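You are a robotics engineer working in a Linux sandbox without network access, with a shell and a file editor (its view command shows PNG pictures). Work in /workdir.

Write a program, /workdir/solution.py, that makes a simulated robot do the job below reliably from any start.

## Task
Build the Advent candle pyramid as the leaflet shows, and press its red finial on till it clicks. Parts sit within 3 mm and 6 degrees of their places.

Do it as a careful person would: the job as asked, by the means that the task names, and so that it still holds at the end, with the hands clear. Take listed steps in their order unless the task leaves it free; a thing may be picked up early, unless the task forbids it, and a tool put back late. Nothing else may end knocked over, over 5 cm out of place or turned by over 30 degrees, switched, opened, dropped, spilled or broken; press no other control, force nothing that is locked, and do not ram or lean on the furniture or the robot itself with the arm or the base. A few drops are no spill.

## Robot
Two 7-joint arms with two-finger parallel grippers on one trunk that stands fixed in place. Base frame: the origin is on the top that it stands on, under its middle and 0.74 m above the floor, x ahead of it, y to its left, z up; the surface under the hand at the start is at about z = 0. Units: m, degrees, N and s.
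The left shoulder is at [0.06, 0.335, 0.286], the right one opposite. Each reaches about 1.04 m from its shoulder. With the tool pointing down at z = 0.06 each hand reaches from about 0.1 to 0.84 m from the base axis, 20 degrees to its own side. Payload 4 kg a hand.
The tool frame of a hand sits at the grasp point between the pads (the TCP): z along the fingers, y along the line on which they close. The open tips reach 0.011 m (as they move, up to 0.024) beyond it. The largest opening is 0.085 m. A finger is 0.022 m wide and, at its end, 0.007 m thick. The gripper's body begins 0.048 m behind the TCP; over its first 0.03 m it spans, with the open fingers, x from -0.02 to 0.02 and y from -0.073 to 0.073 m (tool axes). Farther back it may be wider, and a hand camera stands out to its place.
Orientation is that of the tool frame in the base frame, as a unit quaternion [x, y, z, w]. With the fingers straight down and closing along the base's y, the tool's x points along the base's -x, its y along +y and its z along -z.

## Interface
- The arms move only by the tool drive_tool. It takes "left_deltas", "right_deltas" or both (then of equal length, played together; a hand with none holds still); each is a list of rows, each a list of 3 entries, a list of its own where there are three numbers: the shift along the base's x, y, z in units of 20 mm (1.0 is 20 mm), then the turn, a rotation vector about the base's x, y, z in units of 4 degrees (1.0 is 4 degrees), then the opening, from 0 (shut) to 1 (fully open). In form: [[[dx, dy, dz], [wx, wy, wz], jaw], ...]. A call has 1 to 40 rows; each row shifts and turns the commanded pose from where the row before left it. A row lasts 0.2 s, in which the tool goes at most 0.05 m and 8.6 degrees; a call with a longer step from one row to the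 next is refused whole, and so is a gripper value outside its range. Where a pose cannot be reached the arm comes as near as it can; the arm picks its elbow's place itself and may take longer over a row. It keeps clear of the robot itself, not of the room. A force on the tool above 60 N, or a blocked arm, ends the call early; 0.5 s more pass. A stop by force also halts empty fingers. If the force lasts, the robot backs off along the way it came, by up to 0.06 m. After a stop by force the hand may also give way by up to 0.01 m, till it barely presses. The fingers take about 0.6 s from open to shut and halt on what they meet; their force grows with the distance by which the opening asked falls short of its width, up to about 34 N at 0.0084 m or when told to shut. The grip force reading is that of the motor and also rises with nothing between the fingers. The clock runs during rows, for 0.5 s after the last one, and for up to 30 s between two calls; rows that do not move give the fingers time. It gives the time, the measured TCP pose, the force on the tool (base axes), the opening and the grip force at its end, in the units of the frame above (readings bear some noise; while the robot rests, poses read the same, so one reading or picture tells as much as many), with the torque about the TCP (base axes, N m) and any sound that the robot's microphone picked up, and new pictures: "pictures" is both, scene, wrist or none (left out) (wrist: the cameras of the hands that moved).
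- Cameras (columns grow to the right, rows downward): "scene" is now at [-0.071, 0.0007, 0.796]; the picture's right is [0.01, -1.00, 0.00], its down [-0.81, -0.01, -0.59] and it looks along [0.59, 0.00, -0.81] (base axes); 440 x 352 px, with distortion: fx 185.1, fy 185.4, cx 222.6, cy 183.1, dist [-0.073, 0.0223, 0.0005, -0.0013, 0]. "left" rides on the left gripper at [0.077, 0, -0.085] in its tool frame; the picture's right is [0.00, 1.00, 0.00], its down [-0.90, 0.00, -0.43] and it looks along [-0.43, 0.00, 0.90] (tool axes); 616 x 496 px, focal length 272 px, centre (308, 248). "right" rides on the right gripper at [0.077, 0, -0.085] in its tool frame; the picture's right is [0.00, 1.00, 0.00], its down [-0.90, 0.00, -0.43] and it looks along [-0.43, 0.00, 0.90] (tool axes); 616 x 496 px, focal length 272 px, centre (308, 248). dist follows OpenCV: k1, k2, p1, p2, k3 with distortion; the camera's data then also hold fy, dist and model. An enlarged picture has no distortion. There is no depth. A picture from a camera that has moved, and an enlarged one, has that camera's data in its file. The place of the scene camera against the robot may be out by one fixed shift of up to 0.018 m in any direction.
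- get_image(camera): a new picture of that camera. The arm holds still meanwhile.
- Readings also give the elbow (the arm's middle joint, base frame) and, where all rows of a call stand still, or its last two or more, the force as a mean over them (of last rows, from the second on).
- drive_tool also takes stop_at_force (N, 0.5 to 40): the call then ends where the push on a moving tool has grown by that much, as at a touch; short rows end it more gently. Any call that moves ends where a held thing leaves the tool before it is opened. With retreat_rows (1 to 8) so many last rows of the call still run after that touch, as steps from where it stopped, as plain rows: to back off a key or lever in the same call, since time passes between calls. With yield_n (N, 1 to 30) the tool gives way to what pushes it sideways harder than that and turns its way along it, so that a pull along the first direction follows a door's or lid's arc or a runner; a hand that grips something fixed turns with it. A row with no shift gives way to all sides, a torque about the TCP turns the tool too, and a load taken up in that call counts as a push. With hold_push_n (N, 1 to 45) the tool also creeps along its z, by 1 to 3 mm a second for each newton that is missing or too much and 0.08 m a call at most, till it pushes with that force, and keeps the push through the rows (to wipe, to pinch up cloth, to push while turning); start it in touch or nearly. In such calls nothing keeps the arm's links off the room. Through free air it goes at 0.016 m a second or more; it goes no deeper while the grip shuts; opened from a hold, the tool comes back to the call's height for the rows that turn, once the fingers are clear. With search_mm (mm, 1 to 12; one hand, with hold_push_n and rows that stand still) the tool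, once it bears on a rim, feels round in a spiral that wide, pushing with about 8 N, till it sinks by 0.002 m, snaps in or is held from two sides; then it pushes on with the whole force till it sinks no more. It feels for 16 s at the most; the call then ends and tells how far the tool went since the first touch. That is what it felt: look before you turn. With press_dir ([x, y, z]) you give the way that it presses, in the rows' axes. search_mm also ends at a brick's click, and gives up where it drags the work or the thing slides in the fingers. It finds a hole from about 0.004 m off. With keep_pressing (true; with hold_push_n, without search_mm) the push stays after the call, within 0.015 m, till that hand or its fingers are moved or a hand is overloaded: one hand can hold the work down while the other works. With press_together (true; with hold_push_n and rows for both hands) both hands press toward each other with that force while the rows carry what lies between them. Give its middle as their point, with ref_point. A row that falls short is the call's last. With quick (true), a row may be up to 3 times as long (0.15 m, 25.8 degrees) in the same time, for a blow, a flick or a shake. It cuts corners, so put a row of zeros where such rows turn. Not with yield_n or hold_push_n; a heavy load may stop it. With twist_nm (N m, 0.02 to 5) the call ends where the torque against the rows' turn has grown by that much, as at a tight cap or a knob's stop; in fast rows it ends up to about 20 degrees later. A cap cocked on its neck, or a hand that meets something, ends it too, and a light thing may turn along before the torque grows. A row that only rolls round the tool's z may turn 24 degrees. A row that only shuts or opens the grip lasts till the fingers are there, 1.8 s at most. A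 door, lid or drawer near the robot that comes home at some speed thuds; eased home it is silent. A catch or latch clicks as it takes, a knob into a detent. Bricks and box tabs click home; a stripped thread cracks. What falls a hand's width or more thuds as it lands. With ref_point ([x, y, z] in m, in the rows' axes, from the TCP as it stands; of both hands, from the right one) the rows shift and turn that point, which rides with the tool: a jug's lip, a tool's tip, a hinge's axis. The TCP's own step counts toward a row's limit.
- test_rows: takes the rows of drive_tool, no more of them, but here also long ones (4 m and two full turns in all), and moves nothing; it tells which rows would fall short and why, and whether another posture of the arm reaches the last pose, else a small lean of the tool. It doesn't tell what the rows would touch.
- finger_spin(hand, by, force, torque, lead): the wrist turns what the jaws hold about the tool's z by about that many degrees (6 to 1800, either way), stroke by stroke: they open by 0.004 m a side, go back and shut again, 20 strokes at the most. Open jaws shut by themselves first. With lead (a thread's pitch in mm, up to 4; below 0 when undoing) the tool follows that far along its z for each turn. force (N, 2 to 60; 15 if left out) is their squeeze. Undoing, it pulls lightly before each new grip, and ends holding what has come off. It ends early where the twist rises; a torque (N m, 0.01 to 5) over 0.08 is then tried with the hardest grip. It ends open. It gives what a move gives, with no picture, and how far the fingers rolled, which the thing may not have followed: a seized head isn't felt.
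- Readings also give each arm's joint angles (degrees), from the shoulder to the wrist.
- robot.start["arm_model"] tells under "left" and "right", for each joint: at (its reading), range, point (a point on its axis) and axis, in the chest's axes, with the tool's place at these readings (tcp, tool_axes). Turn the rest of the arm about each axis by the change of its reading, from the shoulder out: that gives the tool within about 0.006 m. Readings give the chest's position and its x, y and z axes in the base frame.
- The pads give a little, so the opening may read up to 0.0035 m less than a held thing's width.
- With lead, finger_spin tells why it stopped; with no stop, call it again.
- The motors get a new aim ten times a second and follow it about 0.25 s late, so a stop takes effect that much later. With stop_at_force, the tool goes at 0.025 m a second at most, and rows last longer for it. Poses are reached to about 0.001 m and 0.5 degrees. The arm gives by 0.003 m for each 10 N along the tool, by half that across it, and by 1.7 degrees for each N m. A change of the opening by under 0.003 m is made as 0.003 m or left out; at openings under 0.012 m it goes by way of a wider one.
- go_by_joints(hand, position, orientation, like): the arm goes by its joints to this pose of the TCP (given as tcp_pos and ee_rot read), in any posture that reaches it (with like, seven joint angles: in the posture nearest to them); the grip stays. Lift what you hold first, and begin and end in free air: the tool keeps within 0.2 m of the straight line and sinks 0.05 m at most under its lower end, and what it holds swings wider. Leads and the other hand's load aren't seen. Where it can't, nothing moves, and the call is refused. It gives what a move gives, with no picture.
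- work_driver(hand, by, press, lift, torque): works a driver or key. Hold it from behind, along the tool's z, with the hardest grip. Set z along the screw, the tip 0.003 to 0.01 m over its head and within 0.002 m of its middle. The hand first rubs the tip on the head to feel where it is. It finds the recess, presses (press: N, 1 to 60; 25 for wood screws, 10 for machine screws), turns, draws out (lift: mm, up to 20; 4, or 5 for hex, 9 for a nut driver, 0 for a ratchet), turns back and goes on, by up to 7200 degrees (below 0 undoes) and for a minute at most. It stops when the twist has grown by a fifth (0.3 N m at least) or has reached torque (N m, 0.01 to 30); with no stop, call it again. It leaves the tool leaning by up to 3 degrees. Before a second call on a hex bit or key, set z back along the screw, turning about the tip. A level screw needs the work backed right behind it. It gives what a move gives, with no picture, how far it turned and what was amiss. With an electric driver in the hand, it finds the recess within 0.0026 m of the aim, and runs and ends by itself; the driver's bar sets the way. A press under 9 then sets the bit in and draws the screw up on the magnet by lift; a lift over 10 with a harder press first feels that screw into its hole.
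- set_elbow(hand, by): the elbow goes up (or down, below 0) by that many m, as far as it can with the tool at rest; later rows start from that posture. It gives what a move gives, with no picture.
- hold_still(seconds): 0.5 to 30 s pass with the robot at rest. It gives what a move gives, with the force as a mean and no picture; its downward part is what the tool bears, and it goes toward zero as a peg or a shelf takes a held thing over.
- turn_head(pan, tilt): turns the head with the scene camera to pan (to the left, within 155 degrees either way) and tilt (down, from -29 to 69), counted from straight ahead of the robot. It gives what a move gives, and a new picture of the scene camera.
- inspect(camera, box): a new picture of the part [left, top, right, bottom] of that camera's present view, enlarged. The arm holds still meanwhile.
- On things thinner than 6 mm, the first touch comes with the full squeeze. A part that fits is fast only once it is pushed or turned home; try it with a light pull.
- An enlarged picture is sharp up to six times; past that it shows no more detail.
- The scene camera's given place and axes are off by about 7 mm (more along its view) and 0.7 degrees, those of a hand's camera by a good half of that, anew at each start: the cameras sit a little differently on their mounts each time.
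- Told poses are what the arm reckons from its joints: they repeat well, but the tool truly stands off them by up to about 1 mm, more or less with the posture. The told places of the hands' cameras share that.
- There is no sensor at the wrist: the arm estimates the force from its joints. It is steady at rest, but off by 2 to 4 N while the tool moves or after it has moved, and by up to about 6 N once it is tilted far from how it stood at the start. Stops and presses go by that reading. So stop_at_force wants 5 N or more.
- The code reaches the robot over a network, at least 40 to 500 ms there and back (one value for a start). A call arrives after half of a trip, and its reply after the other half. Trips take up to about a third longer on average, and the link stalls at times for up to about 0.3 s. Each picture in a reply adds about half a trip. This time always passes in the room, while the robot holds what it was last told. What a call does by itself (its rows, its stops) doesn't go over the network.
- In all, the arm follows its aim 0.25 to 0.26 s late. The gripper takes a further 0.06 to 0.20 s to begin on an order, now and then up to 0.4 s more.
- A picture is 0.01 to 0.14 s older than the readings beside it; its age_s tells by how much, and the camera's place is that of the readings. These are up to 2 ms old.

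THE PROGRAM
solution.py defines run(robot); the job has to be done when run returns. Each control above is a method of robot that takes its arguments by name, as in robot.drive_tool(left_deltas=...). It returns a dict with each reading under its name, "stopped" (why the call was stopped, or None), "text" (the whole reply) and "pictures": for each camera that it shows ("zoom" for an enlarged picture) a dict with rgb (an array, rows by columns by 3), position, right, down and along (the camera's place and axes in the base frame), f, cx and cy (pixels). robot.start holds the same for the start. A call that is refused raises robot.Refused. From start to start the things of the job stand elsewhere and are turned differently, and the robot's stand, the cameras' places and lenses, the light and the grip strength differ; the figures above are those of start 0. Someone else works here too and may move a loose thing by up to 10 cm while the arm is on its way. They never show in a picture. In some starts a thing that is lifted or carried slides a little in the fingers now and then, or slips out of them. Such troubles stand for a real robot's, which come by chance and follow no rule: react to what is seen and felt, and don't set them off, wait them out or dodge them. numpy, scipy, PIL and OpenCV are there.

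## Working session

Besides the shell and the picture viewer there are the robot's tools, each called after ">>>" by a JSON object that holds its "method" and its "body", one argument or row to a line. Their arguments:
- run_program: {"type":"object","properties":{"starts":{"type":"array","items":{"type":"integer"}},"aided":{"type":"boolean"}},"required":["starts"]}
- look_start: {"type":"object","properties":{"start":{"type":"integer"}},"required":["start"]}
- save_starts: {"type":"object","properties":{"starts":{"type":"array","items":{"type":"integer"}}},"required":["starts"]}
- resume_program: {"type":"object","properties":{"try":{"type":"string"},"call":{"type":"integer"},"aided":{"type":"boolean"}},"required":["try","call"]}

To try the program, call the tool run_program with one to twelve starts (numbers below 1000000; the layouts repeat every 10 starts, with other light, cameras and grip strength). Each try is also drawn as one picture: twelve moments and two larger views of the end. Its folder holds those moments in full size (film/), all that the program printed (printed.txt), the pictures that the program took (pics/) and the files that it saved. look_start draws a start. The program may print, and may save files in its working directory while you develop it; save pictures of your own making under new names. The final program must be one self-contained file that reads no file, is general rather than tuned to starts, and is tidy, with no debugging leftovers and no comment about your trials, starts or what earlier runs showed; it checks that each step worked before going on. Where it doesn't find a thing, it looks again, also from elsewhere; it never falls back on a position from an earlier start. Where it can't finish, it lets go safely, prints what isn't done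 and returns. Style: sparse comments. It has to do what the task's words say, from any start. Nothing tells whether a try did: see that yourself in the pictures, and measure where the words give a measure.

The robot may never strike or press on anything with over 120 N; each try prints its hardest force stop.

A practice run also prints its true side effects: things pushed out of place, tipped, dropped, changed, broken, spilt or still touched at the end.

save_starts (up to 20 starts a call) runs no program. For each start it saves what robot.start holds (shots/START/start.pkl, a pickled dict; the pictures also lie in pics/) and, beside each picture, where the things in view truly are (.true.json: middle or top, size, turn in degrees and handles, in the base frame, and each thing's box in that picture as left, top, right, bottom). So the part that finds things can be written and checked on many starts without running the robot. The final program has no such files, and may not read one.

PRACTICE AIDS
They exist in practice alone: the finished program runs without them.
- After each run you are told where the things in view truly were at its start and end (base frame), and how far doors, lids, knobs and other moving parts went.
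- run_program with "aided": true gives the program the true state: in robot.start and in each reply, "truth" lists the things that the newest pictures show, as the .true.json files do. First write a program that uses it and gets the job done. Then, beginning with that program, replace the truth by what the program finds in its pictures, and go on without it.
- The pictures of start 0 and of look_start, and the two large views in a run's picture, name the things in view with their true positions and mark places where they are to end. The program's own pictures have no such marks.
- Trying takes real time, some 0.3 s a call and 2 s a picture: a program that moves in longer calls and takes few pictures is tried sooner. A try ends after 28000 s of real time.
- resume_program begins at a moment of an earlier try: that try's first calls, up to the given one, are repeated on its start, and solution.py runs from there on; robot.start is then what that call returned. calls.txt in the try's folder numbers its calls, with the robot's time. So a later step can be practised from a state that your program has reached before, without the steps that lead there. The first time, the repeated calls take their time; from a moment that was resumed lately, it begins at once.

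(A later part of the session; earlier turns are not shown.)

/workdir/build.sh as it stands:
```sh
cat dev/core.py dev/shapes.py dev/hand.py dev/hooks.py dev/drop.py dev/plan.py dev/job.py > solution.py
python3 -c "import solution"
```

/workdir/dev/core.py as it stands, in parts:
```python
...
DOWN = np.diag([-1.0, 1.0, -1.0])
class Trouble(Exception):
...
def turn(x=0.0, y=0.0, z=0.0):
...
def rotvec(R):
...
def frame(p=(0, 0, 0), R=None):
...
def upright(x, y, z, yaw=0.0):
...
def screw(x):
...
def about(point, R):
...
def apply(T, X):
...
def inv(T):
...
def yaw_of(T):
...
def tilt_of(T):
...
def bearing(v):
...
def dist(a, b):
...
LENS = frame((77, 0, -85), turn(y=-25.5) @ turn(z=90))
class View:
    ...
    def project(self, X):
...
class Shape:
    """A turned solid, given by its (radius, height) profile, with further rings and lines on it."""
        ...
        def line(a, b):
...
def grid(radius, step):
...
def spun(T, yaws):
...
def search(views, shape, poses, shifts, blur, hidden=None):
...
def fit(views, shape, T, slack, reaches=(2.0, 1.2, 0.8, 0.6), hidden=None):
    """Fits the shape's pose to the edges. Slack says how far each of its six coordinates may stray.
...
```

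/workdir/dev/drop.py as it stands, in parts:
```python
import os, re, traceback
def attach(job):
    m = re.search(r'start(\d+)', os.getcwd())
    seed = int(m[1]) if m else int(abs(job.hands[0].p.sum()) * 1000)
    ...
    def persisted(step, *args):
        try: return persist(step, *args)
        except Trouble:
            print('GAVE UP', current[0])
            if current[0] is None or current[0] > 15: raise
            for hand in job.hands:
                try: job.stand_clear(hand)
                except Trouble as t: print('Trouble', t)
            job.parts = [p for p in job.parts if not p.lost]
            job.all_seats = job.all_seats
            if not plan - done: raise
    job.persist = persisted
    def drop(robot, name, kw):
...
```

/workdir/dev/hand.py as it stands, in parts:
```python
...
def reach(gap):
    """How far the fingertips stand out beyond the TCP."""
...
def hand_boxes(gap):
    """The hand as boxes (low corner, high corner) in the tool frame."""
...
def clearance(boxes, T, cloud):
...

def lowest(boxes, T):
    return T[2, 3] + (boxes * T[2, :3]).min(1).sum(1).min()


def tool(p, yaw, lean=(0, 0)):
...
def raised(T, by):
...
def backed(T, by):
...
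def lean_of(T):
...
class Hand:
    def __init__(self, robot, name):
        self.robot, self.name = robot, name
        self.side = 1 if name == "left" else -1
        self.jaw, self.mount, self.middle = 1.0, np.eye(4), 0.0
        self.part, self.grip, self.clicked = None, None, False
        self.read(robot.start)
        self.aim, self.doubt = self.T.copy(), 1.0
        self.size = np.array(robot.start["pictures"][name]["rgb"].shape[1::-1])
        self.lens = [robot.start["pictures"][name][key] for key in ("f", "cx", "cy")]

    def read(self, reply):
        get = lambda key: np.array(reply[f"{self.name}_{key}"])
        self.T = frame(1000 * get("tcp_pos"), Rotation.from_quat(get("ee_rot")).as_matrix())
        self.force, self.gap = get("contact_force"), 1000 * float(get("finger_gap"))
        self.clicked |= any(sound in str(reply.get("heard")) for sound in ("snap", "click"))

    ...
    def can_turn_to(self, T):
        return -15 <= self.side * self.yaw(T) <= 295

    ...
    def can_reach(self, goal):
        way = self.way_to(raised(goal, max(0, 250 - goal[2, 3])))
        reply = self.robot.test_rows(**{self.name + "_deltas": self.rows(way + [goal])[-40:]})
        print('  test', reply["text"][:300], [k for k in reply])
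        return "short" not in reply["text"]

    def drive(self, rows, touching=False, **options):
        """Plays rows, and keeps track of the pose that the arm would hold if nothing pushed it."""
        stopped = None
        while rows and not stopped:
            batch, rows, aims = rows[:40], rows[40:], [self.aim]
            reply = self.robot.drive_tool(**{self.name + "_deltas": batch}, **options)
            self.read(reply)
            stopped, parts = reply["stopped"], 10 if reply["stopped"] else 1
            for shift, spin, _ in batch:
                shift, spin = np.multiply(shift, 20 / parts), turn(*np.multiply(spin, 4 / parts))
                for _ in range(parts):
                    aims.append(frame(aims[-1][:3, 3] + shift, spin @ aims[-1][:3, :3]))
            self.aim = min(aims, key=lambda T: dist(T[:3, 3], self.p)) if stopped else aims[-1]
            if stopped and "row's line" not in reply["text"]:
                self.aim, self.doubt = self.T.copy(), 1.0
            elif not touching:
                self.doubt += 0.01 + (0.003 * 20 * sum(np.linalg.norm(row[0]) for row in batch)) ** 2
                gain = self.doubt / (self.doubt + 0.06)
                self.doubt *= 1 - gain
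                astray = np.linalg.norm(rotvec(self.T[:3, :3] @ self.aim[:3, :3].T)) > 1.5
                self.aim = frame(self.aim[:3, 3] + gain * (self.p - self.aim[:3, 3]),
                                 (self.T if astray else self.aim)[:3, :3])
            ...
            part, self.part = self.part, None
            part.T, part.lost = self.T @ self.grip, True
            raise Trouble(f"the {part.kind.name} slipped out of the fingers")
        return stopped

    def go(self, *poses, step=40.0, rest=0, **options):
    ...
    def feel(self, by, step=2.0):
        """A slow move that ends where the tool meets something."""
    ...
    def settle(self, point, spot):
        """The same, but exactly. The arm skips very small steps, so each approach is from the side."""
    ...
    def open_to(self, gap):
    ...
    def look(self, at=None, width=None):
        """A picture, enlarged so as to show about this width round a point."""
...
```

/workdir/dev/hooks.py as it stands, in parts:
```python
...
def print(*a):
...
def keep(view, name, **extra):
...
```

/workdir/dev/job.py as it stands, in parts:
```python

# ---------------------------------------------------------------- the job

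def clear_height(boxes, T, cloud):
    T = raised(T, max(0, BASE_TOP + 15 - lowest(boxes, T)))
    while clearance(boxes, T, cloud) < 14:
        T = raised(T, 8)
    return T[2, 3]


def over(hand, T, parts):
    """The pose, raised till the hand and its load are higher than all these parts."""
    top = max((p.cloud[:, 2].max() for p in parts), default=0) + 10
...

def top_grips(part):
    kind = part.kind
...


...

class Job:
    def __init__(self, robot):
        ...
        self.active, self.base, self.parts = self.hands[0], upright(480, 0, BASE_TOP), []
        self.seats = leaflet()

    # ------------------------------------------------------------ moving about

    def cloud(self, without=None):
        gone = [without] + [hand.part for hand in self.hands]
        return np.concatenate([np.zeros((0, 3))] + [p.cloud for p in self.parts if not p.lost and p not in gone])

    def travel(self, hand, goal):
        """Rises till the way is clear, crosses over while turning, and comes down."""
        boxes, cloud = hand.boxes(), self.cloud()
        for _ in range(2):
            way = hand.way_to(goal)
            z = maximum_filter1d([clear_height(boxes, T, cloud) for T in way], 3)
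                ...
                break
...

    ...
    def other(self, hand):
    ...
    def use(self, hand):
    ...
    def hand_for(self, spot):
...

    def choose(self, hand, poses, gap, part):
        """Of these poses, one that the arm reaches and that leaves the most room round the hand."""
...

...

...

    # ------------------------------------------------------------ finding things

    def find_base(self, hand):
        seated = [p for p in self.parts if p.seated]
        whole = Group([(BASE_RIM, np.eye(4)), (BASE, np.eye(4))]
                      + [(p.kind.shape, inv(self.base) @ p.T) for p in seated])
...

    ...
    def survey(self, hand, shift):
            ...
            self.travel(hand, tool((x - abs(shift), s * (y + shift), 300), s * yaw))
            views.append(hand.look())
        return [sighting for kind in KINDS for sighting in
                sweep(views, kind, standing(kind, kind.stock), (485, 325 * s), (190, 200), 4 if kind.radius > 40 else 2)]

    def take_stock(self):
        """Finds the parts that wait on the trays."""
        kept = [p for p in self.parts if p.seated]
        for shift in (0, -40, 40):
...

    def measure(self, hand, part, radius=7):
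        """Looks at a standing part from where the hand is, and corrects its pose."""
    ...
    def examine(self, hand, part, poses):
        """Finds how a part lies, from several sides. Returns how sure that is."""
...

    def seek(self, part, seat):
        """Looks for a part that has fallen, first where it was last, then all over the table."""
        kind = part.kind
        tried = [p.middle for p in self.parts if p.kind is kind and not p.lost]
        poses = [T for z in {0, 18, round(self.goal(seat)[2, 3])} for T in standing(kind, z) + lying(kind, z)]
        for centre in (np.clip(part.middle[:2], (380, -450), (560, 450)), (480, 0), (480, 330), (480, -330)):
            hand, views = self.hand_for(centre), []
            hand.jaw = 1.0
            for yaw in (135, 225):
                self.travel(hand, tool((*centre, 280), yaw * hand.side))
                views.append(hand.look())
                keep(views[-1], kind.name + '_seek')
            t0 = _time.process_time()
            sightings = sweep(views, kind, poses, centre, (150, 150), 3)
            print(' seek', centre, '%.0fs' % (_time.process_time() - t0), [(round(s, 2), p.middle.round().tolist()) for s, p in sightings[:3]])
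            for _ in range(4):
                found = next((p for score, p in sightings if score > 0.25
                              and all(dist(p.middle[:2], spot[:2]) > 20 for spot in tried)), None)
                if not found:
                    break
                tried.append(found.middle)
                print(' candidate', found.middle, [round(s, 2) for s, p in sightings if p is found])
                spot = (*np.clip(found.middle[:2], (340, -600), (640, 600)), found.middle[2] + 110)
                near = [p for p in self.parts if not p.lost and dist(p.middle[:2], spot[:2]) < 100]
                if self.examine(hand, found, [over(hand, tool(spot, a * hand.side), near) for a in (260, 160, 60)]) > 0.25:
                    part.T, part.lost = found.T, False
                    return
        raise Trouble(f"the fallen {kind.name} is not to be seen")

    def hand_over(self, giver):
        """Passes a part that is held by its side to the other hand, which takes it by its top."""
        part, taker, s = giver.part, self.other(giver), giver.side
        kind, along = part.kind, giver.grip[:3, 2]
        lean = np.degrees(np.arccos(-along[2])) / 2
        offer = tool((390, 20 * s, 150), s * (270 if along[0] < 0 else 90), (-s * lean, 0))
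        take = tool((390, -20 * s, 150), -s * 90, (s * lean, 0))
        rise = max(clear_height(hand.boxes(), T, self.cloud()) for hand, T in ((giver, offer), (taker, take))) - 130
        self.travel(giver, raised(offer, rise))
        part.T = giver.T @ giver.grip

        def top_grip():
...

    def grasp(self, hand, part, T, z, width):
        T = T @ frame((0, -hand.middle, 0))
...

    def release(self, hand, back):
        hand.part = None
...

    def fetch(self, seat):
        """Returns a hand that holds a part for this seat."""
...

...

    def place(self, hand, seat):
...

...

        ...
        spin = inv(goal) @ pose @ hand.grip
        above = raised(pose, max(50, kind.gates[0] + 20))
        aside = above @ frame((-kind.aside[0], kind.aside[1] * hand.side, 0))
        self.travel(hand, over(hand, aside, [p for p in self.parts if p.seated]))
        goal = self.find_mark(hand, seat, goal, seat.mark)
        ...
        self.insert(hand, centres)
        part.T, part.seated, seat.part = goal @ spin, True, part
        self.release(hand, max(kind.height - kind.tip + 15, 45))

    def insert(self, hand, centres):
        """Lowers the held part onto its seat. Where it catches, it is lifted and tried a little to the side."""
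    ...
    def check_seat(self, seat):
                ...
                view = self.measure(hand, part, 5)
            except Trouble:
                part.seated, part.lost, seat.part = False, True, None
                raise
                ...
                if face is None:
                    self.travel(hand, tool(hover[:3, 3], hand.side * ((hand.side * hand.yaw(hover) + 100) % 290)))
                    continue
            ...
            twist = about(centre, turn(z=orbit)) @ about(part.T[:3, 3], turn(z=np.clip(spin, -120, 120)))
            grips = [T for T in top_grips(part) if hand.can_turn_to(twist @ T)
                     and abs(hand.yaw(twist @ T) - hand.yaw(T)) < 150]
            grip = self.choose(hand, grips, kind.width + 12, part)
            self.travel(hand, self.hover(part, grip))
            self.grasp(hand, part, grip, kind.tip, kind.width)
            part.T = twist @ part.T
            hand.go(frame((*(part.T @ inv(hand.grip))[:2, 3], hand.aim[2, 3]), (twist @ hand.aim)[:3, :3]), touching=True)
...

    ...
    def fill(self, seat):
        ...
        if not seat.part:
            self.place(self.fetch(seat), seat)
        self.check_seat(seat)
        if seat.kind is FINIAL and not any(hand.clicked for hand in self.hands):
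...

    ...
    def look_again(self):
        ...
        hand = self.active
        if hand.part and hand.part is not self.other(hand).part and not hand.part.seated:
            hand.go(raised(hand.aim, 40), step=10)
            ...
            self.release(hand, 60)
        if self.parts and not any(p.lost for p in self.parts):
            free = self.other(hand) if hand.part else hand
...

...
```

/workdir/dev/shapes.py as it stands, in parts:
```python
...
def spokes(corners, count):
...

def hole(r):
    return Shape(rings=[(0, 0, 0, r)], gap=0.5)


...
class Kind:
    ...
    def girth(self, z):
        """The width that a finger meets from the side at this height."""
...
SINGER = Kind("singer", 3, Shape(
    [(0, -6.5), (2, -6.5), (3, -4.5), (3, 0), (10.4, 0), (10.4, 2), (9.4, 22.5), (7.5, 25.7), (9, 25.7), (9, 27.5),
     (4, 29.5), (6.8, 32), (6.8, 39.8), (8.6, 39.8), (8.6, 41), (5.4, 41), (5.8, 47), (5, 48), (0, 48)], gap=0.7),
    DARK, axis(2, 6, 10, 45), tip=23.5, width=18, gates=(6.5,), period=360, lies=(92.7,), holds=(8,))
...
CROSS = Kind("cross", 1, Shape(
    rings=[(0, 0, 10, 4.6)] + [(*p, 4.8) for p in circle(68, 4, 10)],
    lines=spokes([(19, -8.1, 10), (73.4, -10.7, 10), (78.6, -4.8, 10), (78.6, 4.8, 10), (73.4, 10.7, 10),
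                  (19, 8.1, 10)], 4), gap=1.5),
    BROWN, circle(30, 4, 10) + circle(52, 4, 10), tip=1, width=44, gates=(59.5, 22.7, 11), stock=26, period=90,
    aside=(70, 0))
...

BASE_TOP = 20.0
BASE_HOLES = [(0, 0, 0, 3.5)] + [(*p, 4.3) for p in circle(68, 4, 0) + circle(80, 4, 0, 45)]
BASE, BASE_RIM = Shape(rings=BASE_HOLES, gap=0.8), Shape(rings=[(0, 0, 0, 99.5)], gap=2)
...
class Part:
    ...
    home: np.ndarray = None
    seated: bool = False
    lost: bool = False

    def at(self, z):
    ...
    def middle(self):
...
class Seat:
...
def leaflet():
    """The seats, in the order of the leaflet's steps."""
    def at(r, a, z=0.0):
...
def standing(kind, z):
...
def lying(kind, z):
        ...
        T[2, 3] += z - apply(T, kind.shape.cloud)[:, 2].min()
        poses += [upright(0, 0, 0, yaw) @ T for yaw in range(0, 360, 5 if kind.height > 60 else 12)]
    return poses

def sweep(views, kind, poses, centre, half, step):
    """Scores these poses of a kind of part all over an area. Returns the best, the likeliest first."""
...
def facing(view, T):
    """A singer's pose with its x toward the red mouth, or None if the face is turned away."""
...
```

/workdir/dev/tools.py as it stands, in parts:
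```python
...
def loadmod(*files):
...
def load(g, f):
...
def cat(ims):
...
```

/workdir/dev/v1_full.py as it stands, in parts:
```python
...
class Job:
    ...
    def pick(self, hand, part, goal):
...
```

View /workdir/v/sv.png

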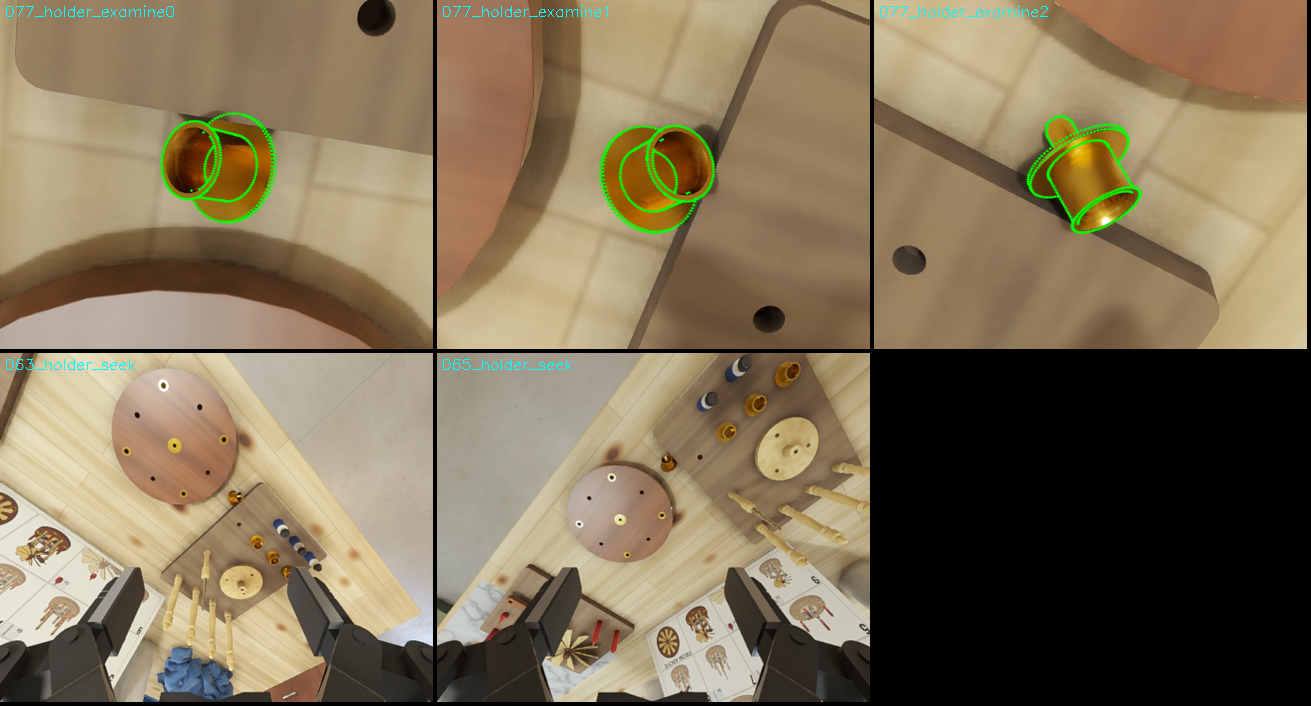

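```bash
cd /workdir && python3 - <<'EOF'
import json,glob
seen={}
for f in glob.glob('shots/*/**/*.true.json',recursive=True):
    d=json.load(open(f))
    for t in (d if isinstance(d,list) else d.get('things',d)):
        if 'board' in t.get('name','') or 'tray' in t.get('name',''): seen.setdefault(t['name'],set()).add(str(t.get('size')))
print(seen)
EOF
cat > dev/t_tray.py <<'EOF'
import sys, glob, os, json; sys.path.insert(0,'/workdir/dev')
from tools import *
g=loadmod('dev/core.py','dev/shapes.py','dev/hand.py'); globals().update(g)
import re
def survey_views(d):
    cal={l.split()[1]:np.array(re.findall(r'\[([^\]]+)\]',l)[0].split(),float) for l in open(d+'/log.txt') if l.startswith('cal')}
    out={}
    for h in ('left','right'):
        vs=[]
        for f in sorted(glob.glob(d+'/pics/*_%s.png'%h))[2:4]:
            j=json.load(open(f[:-4]+'.json')); j['rgb']=cv2.imread(f)[...,::-1]
            R=np.stack([j[k] for k in ('right','down','along')],1)
            tcp=1000*np.array(j['position'])-R@LENS[:3,:3].T@LENS[:3,3]
            vs.append(View(j,tcp,screw(cal[h][:6])))
        out[h]=vs
    return out
if __name__=='__main__':
    V=survey_views('runs/021_start9'); ims=[]
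    for h,c,yaw in (('left',(465,318),3),('right',(470,-310),0)):
        v=V[h][0]; s=np.arange(-200,200,.65)
        X=apply(upright(*c,16,yaw),np.stack([*np.meshgrid(-s,-s,indexing='ij'),np.zeros((len(s),len(s)))],-1))
        im=cv2.remap(v.rgb,v.project(X).astype('f4'),None,cv2.INTER_CUBIC)[...,::-1].clip(0,255).astype('u1').copy()
        for t in range(-200,200,10):
            p=int((200-t)/.65); L=14 if t%50==0 else 6
            cv2.line(im,(p,308-L),(p,308+L),(255,255,0)); cv2.line(im,(308-L,p),(308+L,p),(255,255,0))
        ims.append(im)
    cv2.imwrite('v/a.png',cat(ims))
EOF
python3 dev/t_tray.py
```

```text
{}
```

View /workdir/v/a.png

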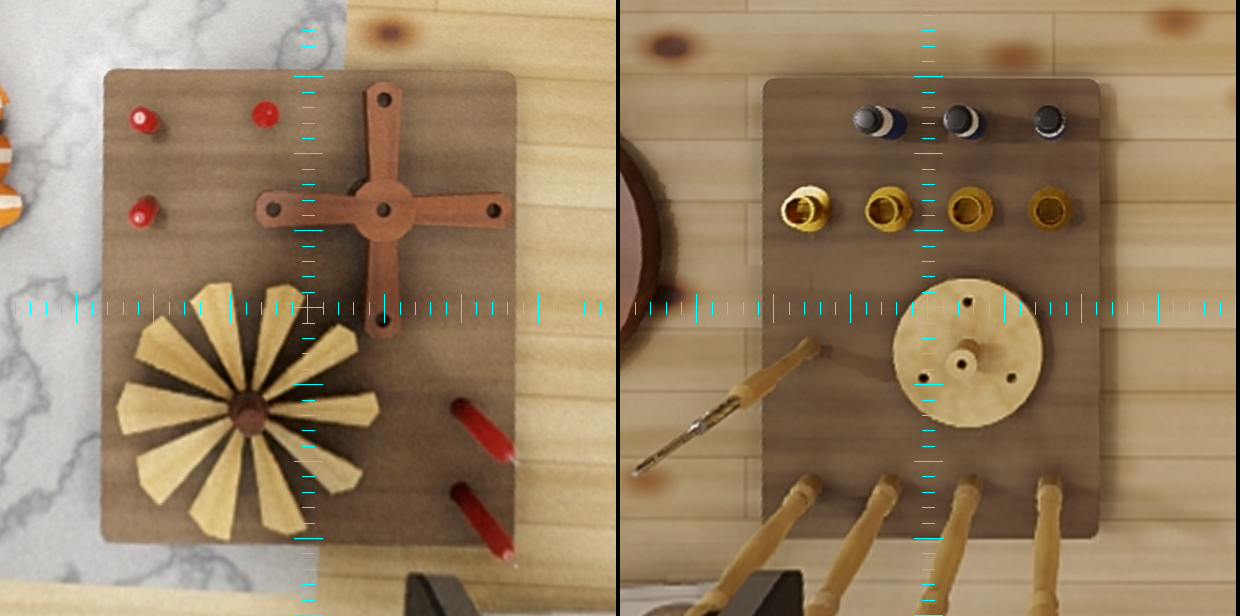

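```bash
cd /workdir && python3 - <<'EOF'
def sub(f, a, b):
    s=open(f).read(); assert s.count(a)==1, (f, a, s.count(a)); open(f,'w').write(s.replace(a,b))
def cut(f, a, b, new):
    s=open(f).read(); i=s.index(a); j=s.index(b,i); open(f,'w').write(s[:i]+new+s[j:])
S,H,J='dev/shapes.py','dev/hand.py','dev/job.py'
sub(S,'''    seated: bool = False
    lost: bool = False
''','''    state: str = "stocked"  # or lost, fallen, seated
''')
sub(S,'''BASE_TOP = 20.0
''','''BASE_TOP, TRAY_TOP, TRAY_SIZES = 20.0, 16.0, ((154, 134.5), (149.5, 109.5))
''')
sub(S,'''def hole(r):''','''def rectangle(x, y):
    return Shape(lines=spokes([(-x, y, 0), (x, y, 0), (x, -y, 0)], 2), gap=3)


def hole(r):''')
sub(S,'''        poses += [upright(0, 0, 0, yaw) @ T for yaw in range(0, 360, 5 if kind.height > 60 else 12)]
''','''        yaws = range(0, 360, 360 if tilt == 180 else 5 if kind.height > 60 else 12)
        poses += [upright(0, 0, 0, yaw) @ T for yaw in yaws]
''')
sub(H,'part.T, part.lost = self.T @ self.grip, True','part.T, part.state = self.T @ self.grip, "lost"')
sub(H,'return -15 <= self.side * self.yaw(T) <= 295','return 10 <= self.side * self.yaw(T) <= 300')
sub(H,'''        self.force, self.gap = get("contact_force"), 1000 * float(get("finger_gap"))
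''','''        self.force, self.gap, self.joints = get("contact_force"), 1000 * float(get("finger_gap")), get("joint angles")
''')
sub(H,'''        self.aim, self.doubt = self.T.copy(), 1.0
        self.size''','''        self.aim, self.doubt, self.first = self.T.copy(), 1.0, (self.T, self.joints)
        self.size''')
sub(H,'''        print('  test', reply["text"][:300], [k for k in reply])
        return "short" not in reply["text"]
''','''        print('  test lean %.0f yaw %.0f' % (lean_of(goal), self.yaw(goal)), reply["text"][:200])
        return "short" not in reply["text"]

    def unwind(self):
        """Takes the arm back to the posture in which it began, high above the table."""
        T, joints = self.first
        self.go(raised(self.aim, 400 - self.p[2]))
        self.read(self.robot.go_by_joints(hand=self.name, position=[0.45, 0.3 * self.side, 0.4], like=joints.tolist(),
                                          orientation=Rotation.from_matrix(T[:3, :3]).as_quat().tolist()))
        self.aim, self.doubt = self.T.copy(), 1.0
''')
sub(H,'''def lowest(boxes, T):
    return T[2, 3] + (boxes * T[2, :3]).min(1).sum(1).min()
''','''def corners(boxes, T):
    return apply(T, [corner for box in boxes for corner in product(*box.T)])


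def lowest(boxes, T):
    return corners(boxes, T)[:, 2].min()
''')
cut(J,'def top_grips(part):','class Job:','''def top_grips(part, tip=None, slants=(0,)):
    kind = part.kind
    tip = kind.tip if tip is None else tip
    spins = range(45, 360, 90) if kind is CROSS else range(0, 360, 15)
    grip = frame((0, 0, tip + reach(kind.width)), DOWN)
    return [Grip(T @ about((0, 0, tip + 6), turn(y=a)) @ grip, tip, kind.width)
            for T in spun(part.T, spins) for a in slants]


def side_grips(part):
    grips = []
    for z, depth, yaw in product(part.kind.holds, (7, 4.5, 2), (0, 180)):
        width = part.kind.girth(z)
        grips.append(Grip(tool(part.at(z) + [0, 0, reach(width) - depth], bearing(part.T[:3, 2]) + yaw), z, width))
    return grips


''')
sub(J,'''# ---------------------------------------------------------------- the job
''','''# ---------------------------------------------------------------- the job

@dataclass(eq=False)
class Grip:
    """A pose of the tool, the height on the part at which it grips, and the part's width there."""
    T: np.ndarray
    z: float
    width: float
    play: float = 13.0

''')
sub(J,'''        self.seats = leaflet()
''','''        self.seats, self.trays = leaflet(), {}
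''')
sub(J,'''        return np.concatenate([np.zeros((0, 3))] + [p.cloud for p in self.parts if not p.lost and p not in gone])
''','''        clouds = [p.cloud for p in self.parts if p.state != "lost" and p not in gone]
        return np.concatenate([np.zeros((0, 3))] + clouds)

    def headroom(self, X):
        """How high the lowest of these points is above the table, the trays and the base."""
        ground = BASE_TOP * (np.hypot(*apply(inv(self.base), X)[:, :2].T) < 101)
        for T, size in self.trays.values():
            ground = np.maximum(ground, TRAY_TOP * np.all(np.abs(apply(inv(T), X)[:, :2]) < np.add(size, 1), 1))
        return (X[:, 2] - ground).min()
''')
sub(J,'''        boxes, cloud = hand.boxes(), self.cloud()
        for _ in range(2):
''','''        if lean_of(goal) < 10 and hand.joints[5] < 0:
            hand.unwind()
        boxes, cloud = hand.boxes(), self.cloud()
        for _ in range(2):
''')
cut(J,'    def choose(self, hand, poses, gap, part):','    # ------------------------------------------------------------ finding things','''    def choose(self, hand, grips, part):
        """Of these grips, one that the arm reaches and that leaves the most room round the hand."""
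        cloud = self.cloud(part)

        def cost(grip):
            boxes = hand_boxes(grip.width + grip.play)
            room = clearance(boxes, grip.T, cloud[cloud[:, 2] > lowest(boxes, grip.T)])
            return abs(hand.yaw(grip.T) - 180 * hand.side) / 40 + lean_of(grip.T) / 10 - min(room, 14) - grip.play

        for grip in sorted((g for g in grips if hand.can_turn_to(g.T)), key=cost):
            if lean_of(grip.T) < 10 or hand.can_reach(grip.T):
                return grip
        raise Trouble(f"the {hand.name} arm has no posture for the {part.kind.name}")

''')
s=open(J).read()
s=s.replace('[p for p in self.parts if p.seated]\n        whole','[p for p in self.parts if p.state == "seated"]\n        whole')
s=s.replace('kept = [p for p in self.parts if p.seated]','kept = [p for p in self.parts if p.state != "stocked"]')
s=s.replace('''            views.append(hand.look())
        return [sighting for''','''            views.append(hand.look())
        poses = spun(upright(470, 315 * s, TRAY_TOP), range(-20, 21, 2))
        (T, score), size = max(((search(views, rectangle(*size), poses, grid(130, 4), 4), size) for size in TRAY_SIZES),
                               key=lambda found: found[0][1])
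        self.trays[s] = fit(views, rectangle(*size), T, (4, 4, 0, 0, 0, 2), (5, 3, 2), hand.hidden)[0], size
        print('tray', self.trays[s][0][:3, 3], 'yaw %.1f score %.2f' % (yaw_of(self.trays[s][0]), score), size)
        return [sighting for''')
open(J,'w').write(s)
cut(J,'    def seek(self, part, seat):','    def grasp(self','''    def seek(self, part, seat):
        """Looks for a part that has fallen, first where it was last, then all over the table."""
        kind, part.state = part.kind, "lost"
        tried = [p.middle for p in self.parts if p.kind is kind and p is not part]
        levels = {0, 18} | {z for z in [self.goal(seat)[2, 3]] if z > 22}
        poses = [T for z in levels for T in standing(kind, z) + lying(kind, z)]
        for centre in (np.clip(part.middle[:2], (380, -450), (560, 450)), (480, 0), (480, 330), (480, -330)):
            hand, views = self.hand_for(centre), []
            hand.jaw = 1.0
            for yaw in (135, 225):
                self.travel(hand, tool((*centre, 280), yaw * hand.side))
                views.append(hand.look())
                keep(views[-1], kind.name + '_seek')
            t0 = _time.process_time()
            sightings = sweep(views, kind, poses, centre, (150, 150), 3)
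            print(' seek', centre, '%.0fs' % (_time.process_time() - t0))
            for _ in range(4):
                found = next((p for score, p in sightings if score > 0.25
                              and all(dist(p.middle[:2], spot[:2]) > 20 for spot in tried)), None)
                if not found:
                    break
                tried.append(found.middle)
                print(' candidate', found.middle, [round(s, 2) for s, p in sightings if p is found])
                spot = (*np.clip(found.middle[:2], (340, -600), (640, 600)), found.middle[2] + 110)
                near = [p for p in self.parts if p is not part and dist(p.middle[:2], spot[:2]) < 100]
                if self.examine(hand, found, [over(hand, tool(spot, a * hand.side), near) for a in (260, 160, 60)]) > 0.2:
                    part.T, part.state = found.T, "fallen"
                    return
        raise Trouble(f"the fallen {kind.name} is not to be seen")

    def clear_grips(self, part):
        """The grips on a fallen part with which the hand meets nothing."""
        kind, cloud, clear = part.kind, self.cloud(part), []
        if tilt_of(part.T) > 65:
            grips = side_grips(part)
        elif kind.radius > 40 or tilt_of(part.T) < 20:
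            grips = top_grips(part) + top_grips(part, kind.tip + 3)
        else:
            grips = [g for tip in (kind.tip, kind.tip + 8) for g in top_grips(part, tip, (0, -20, 20, -40, 40))]
        for grip, grip.play in []:
            pass
        for grip in grips:
            for grip.play in (13.0, 6.0):
                boxes = hand_boxes(grip.width + grip.play)
                if lean_of(grip.T) < 50 and self.headroom(corners(boxes, grip.T)) > 0.5 and all(
                        clearance(boxes, backed(grip.T, back), cloud) > 1 for back in (0, 25, 50)):
                    clear.append(grip)
                    break
        print(' clear grips', len(clear), 'of', len(grips))
        return clear

    def pick_up(self, part, grips):
        hand = self.hand_for(part.middle)
        grip = self.choose(hand, grips, part)
        hand.jaw = (grip.width + grip.play) / 85
        self.travel(hand, backed(grip.T, 50))
        part.state = "lost"
        self.grasp(hand, part, grip)
        part.state = "fallen"
        hand.go(raised(hand.aim, 30), step=7)
        return hand

    def hand_over(self, giver):
        """Passes a part that is held by its side to the other hand, which takes it by its top."""
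        part, taker, s = giver.part, self.other(giver), giver.side
        kind, along = part.kind, giver.grip[:3, 2]
        lean = np.degrees(np.arccos(-along[2])) / 2
        offer = tool((470, 20 * s, 150), s * (270 if along[0] < 0 else 90), (-s * lean, 0))
        take = tool((470, -20 * s, 150), -s * 180, (s * lean, 0))
        rise = max(clear_height(hand.boxes(), T, self.cloud()) for hand, T in ((giver, offer), (taker, take))) - 130
        self.travel(giver, raised(offer, rise))
        part.T = giver.T @ giver.grip

        def top_grip():
            return min(top_grips(part), key=lambda grip: np.linalg.norm(rotvec(grip.T[:3, :3] @ take[:3, :3].T)))

        self.active, taker.jaw = taker, 1.0
        away = backed(top_grip().T, kind.height - kind.tip + 50)
        if self.examine(taker, part, [away @ upright(0, 0, 0, a) for a in (-50, 50, 0)]) < 0.1:
            raise Trouble(f"the {kind.name} is not to be seen in the {giver.name} hand")
        giver.grip = inv(giver.T) @ part.T
        self.grasp(taker, part, top_grip())
        self.release(giver, 80)
        return self.use(taker)

    # ------------------------------------------------------------ handling parts

    def goal(self, seat):
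        T = seat.on.part.T if seat.on else self.base
        return upright(*T[:3, 3], yaw_of(T)) @ seat.offset

    def hover(self, part, T):
        return backed(T, max(part.kind.height - part.kind.tip + 15, 45))

''')
sub(J,'''        for grip, grip.play in []:
            pass
''','')
cut(J,'    def grasp(self','    def release(self','''    def grasp(self, hand, part, grip):
        T = grip.T @ frame((0, -hand.middle, 0))
        near, hand.jaw = backed(T, 12), (grip.width + grip.play) / 85
        hand.go(backed(T, (T[:3, 3] - hand.p) @ T[:3, 2]), near, step=20)
        hand.settle(np.zeros(3), near[:3, 3])
        hand.feel(12 * T[:3, 2], 4)
        if dist(hand.p, T[:3, 3]) > 3:
            raise Trouble(f"the fingers met something beside the {part.kind.name}")
        hand.open_to(0)
        print(' closed yaw %.0f lean %.0f gap %.1f' % (hand.yaw(T), lean_of(T), hand.gap), hand.force, 'off', hand.p - T[:3, 3])
        if abs(hand.gap - grip.width) > 4:
            raise Trouble(f"the fingers did not close on the {part.kind.name}")
        hand.take(part, grip.z)

''')
cut(J,'    def fetch(self, seat):','        above = raised(pose','''    def pick(self, part, goal):
        hand, kind = self.hand_for(part.middle), part.kind
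        grip = self.choose(hand, top_grips(part), part)
        hand.jaw, hover = (grip.width + grip.play) / 85, self.hover(part, grip.T)
        near = [p for p in self.parts if p.state == "stocked" and dist(p.T[:2, 3], part.T[:2, 3]) < 200]
        self.travel(hand, over(hand, hover, near))
        view = self.measure(hand, part)
        if hand.p[2] > hover[2, 3] + 10:
            hand.go(hover, step=25)
            view = self.measure(hand, part)
        grips = top_grips(part)
        if kind is SINGER and (face := facing(view, part.T)) is not None:
            part.T = face
            grips = [g for g in grips if hand.can_turn_to(goal @ inv(face) @ g.T)]
        self.grasp(hand, part, self.choose(hand, grips, part))
        hand.go(raised(hand.aim, 20), step=7)
        return hand

    def fetch(self, seat):
        """Returns a hand that holds a part for this seat."""
        kind, goal = seat.kind, self.goal(seat)
        for hand in self.hands:
            if hand.part:
                return self.use(hand)
        if all(p.state == "seated" for p in self.parts if p.kind is kind):
            self.parts.append(Part(kind, goal, state="lost"))
        for part in sorted((p for p in self.parts if p.kind is kind and p.state != "seated"),
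                           key=lambda p: (p.state == "stocked", dist(p.T[:2, 3], goal[:2, 3]))):
            if part.state == "stocked":
                return self.pick(part, goal)
            self.seek(part, seat)
            if grips := self.clear_grips(part):
                return self.pick_up(part, grips)
        raise NoGrip(f"the fingers cannot get at the fallen {kind.name}")

    def place(self, hand, seat):
        part, kind, goal = hand.part, seat.kind, self.goal(seat)

        def seated(step):
            return [Grip(T @ inv(hand.grip), kind.tip, kind.width) for T in spun(goal, np.arange(0, 360, step))]

        pose = self.choose(hand, [g for g in seated(kind.period or 15) if hand.can_turn_to(g.T)] or seated(15), part).T
        spin = inv(goal) @ pose @ hand.grip
''')
s=open(J).read()
s=s.replace('over(hand, aside, [p for p in self.parts if p.seated])','over(hand, aside, [p for p in self.parts if p.state == "seated"])')
s=s.replace('part.T, part.seated, seat.part = goal @ spin, True, part','part.T, part.state, seat.part = goal @ spin, "seated", part')
s=s.replace('part.seated, part.lost, seat.part = False, True, None','part.state, seat.part = "lost", None')
s=s.replace('''            grips = [T for T in top_grips(part) if hand.can_turn_to(twist @ T)
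                     and abs(hand.yaw(twist @ T) - hand.yaw(T)) < 150]
            grip = self.choose(hand, grips, kind.width + 12, part)
            self.travel(hand, self.hover(part, grip))
            self.grasp(hand, part, grip, kind.tip, kind.width)
''','''            grip = self.choose(hand, [g for g in top_grips(part) if hand.can_turn_to(twist @ g.T)
                                      and abs(hand.yaw(twist @ g.T) - hand.yaw(g.T)) < 150], part)
            self.travel(hand, self.hover(part, grip.T))
            self.grasp(hand, part, grip)
''')
s=s.replace('''            self.place(self.fetch(seat), seat)
''','''            hand = self.fetch(seat)
            self.place(self.hand_over(hand) if hand.grip[2, 2] > -0.5 else hand, seat)
''')
s=s.replace('and not hand.part.seated:','and hand.part.state != "seated":')
s=s.replace('not any(p.lost for p in self.parts):','not any(p.state == "lost" for p in self.parts):')
s=s.replace('% 290)))','% 290 + 10)))').replace('hand.side * hand.yaw(hover) + 100)','hand.side * hand.yaw(hover) + 90)')
open(J,'w').write(s)
sub('dev/drop.py','if not p.lost]','if p.state in ("stocked", "seated")]')
sub('dev/drop.py','        except Trouble:\n','        except (Trouble, NoGrip):\n')
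sub('dev/drop.py','import os, re, traceback\n','import os, re, traceback\nclass NoGrip(Exception): pass\n')
sub('dev/drop.py','''            if current[0] is None or current[0] > 15: raise
''','''            if current[0] is None or current[0] > 15: raise Trouble('gave up')
''')
sub('dev/drop.py','''            if not plan - done: raise
''','''            if not plan - done: raise Trouble('gave up')
''')
EOF
cat > dev/plan.py <<'EOF'
SALT = 0
PLAN = lambda seed, rng: ({int(rng.integers(0, 4)), int(rng.integers(5, 8)), int(rng.integers(8, 12)), int(rng.integers(12, 16))}, 16)
WHERE = lambda rng: rng.uniform(0, 1) ** 1.7
EOF
sh build.sh; grep -n "lost\b\|\.seated" dev/job.py | grep -v '"lost"' ; python3 - <<'EOF'
import sys; sys.path.insert(0,'/workdir/dev')
from t_tray import *
import time
for d in ('runs/021_start9','runs/021_start5','runs/021_start14'):
    V=survey_views(d)
    for h,s in (('left',1),('right',-1)):
        t0=time.time(); views=V[h]
        poses = spun(upright(470, 315 * s, TRAY_TOP), range(-20, 21, 2))
        r=[(search(views, rectangle(*size), poses, grid(130, 4), 4), size) for size in TRAY_SIZES]
        (T,score),size=max(r,key=lambda f:f[0][1])
        T,sh=fit(views, rectangle(*size), T, (4, 4, 0, 0, 0, 2), (5, 3, 2))
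        print(d,h,T[:3,3],'%.1f'%yaw_of(T),[round(x[0][1],2) for x in r],round(sh,2),'%.0fs'%(time.time()-t0))
EOF
```

```text
runs/021_start9 left [464.9  317.48  16.  ] 2.6 [0.74, 0.44] 0.66 2s
runs/021_start9 right [ 469.76 -311.8    16.  ] -0.1 [0.31, 0.52] 0.65 2s
runs/021_start5 left [466.74 307.61  16.  ] 4.6 [0.71, 0.43] 0.57 2s
runs/021_start5 right [ 469.85 -310.81   16.  ] -0.8 [0.38, 0.52] 0.59 1s
runs/021_start14 left [464.54 303.71  16.  ] 3.4 [0.72, 0.43] 0.63 1s
runs/021_start14 right [ 481.6  -309.52   16.  ] 2.0 [0.38, 0.56] 0.66 1s
```

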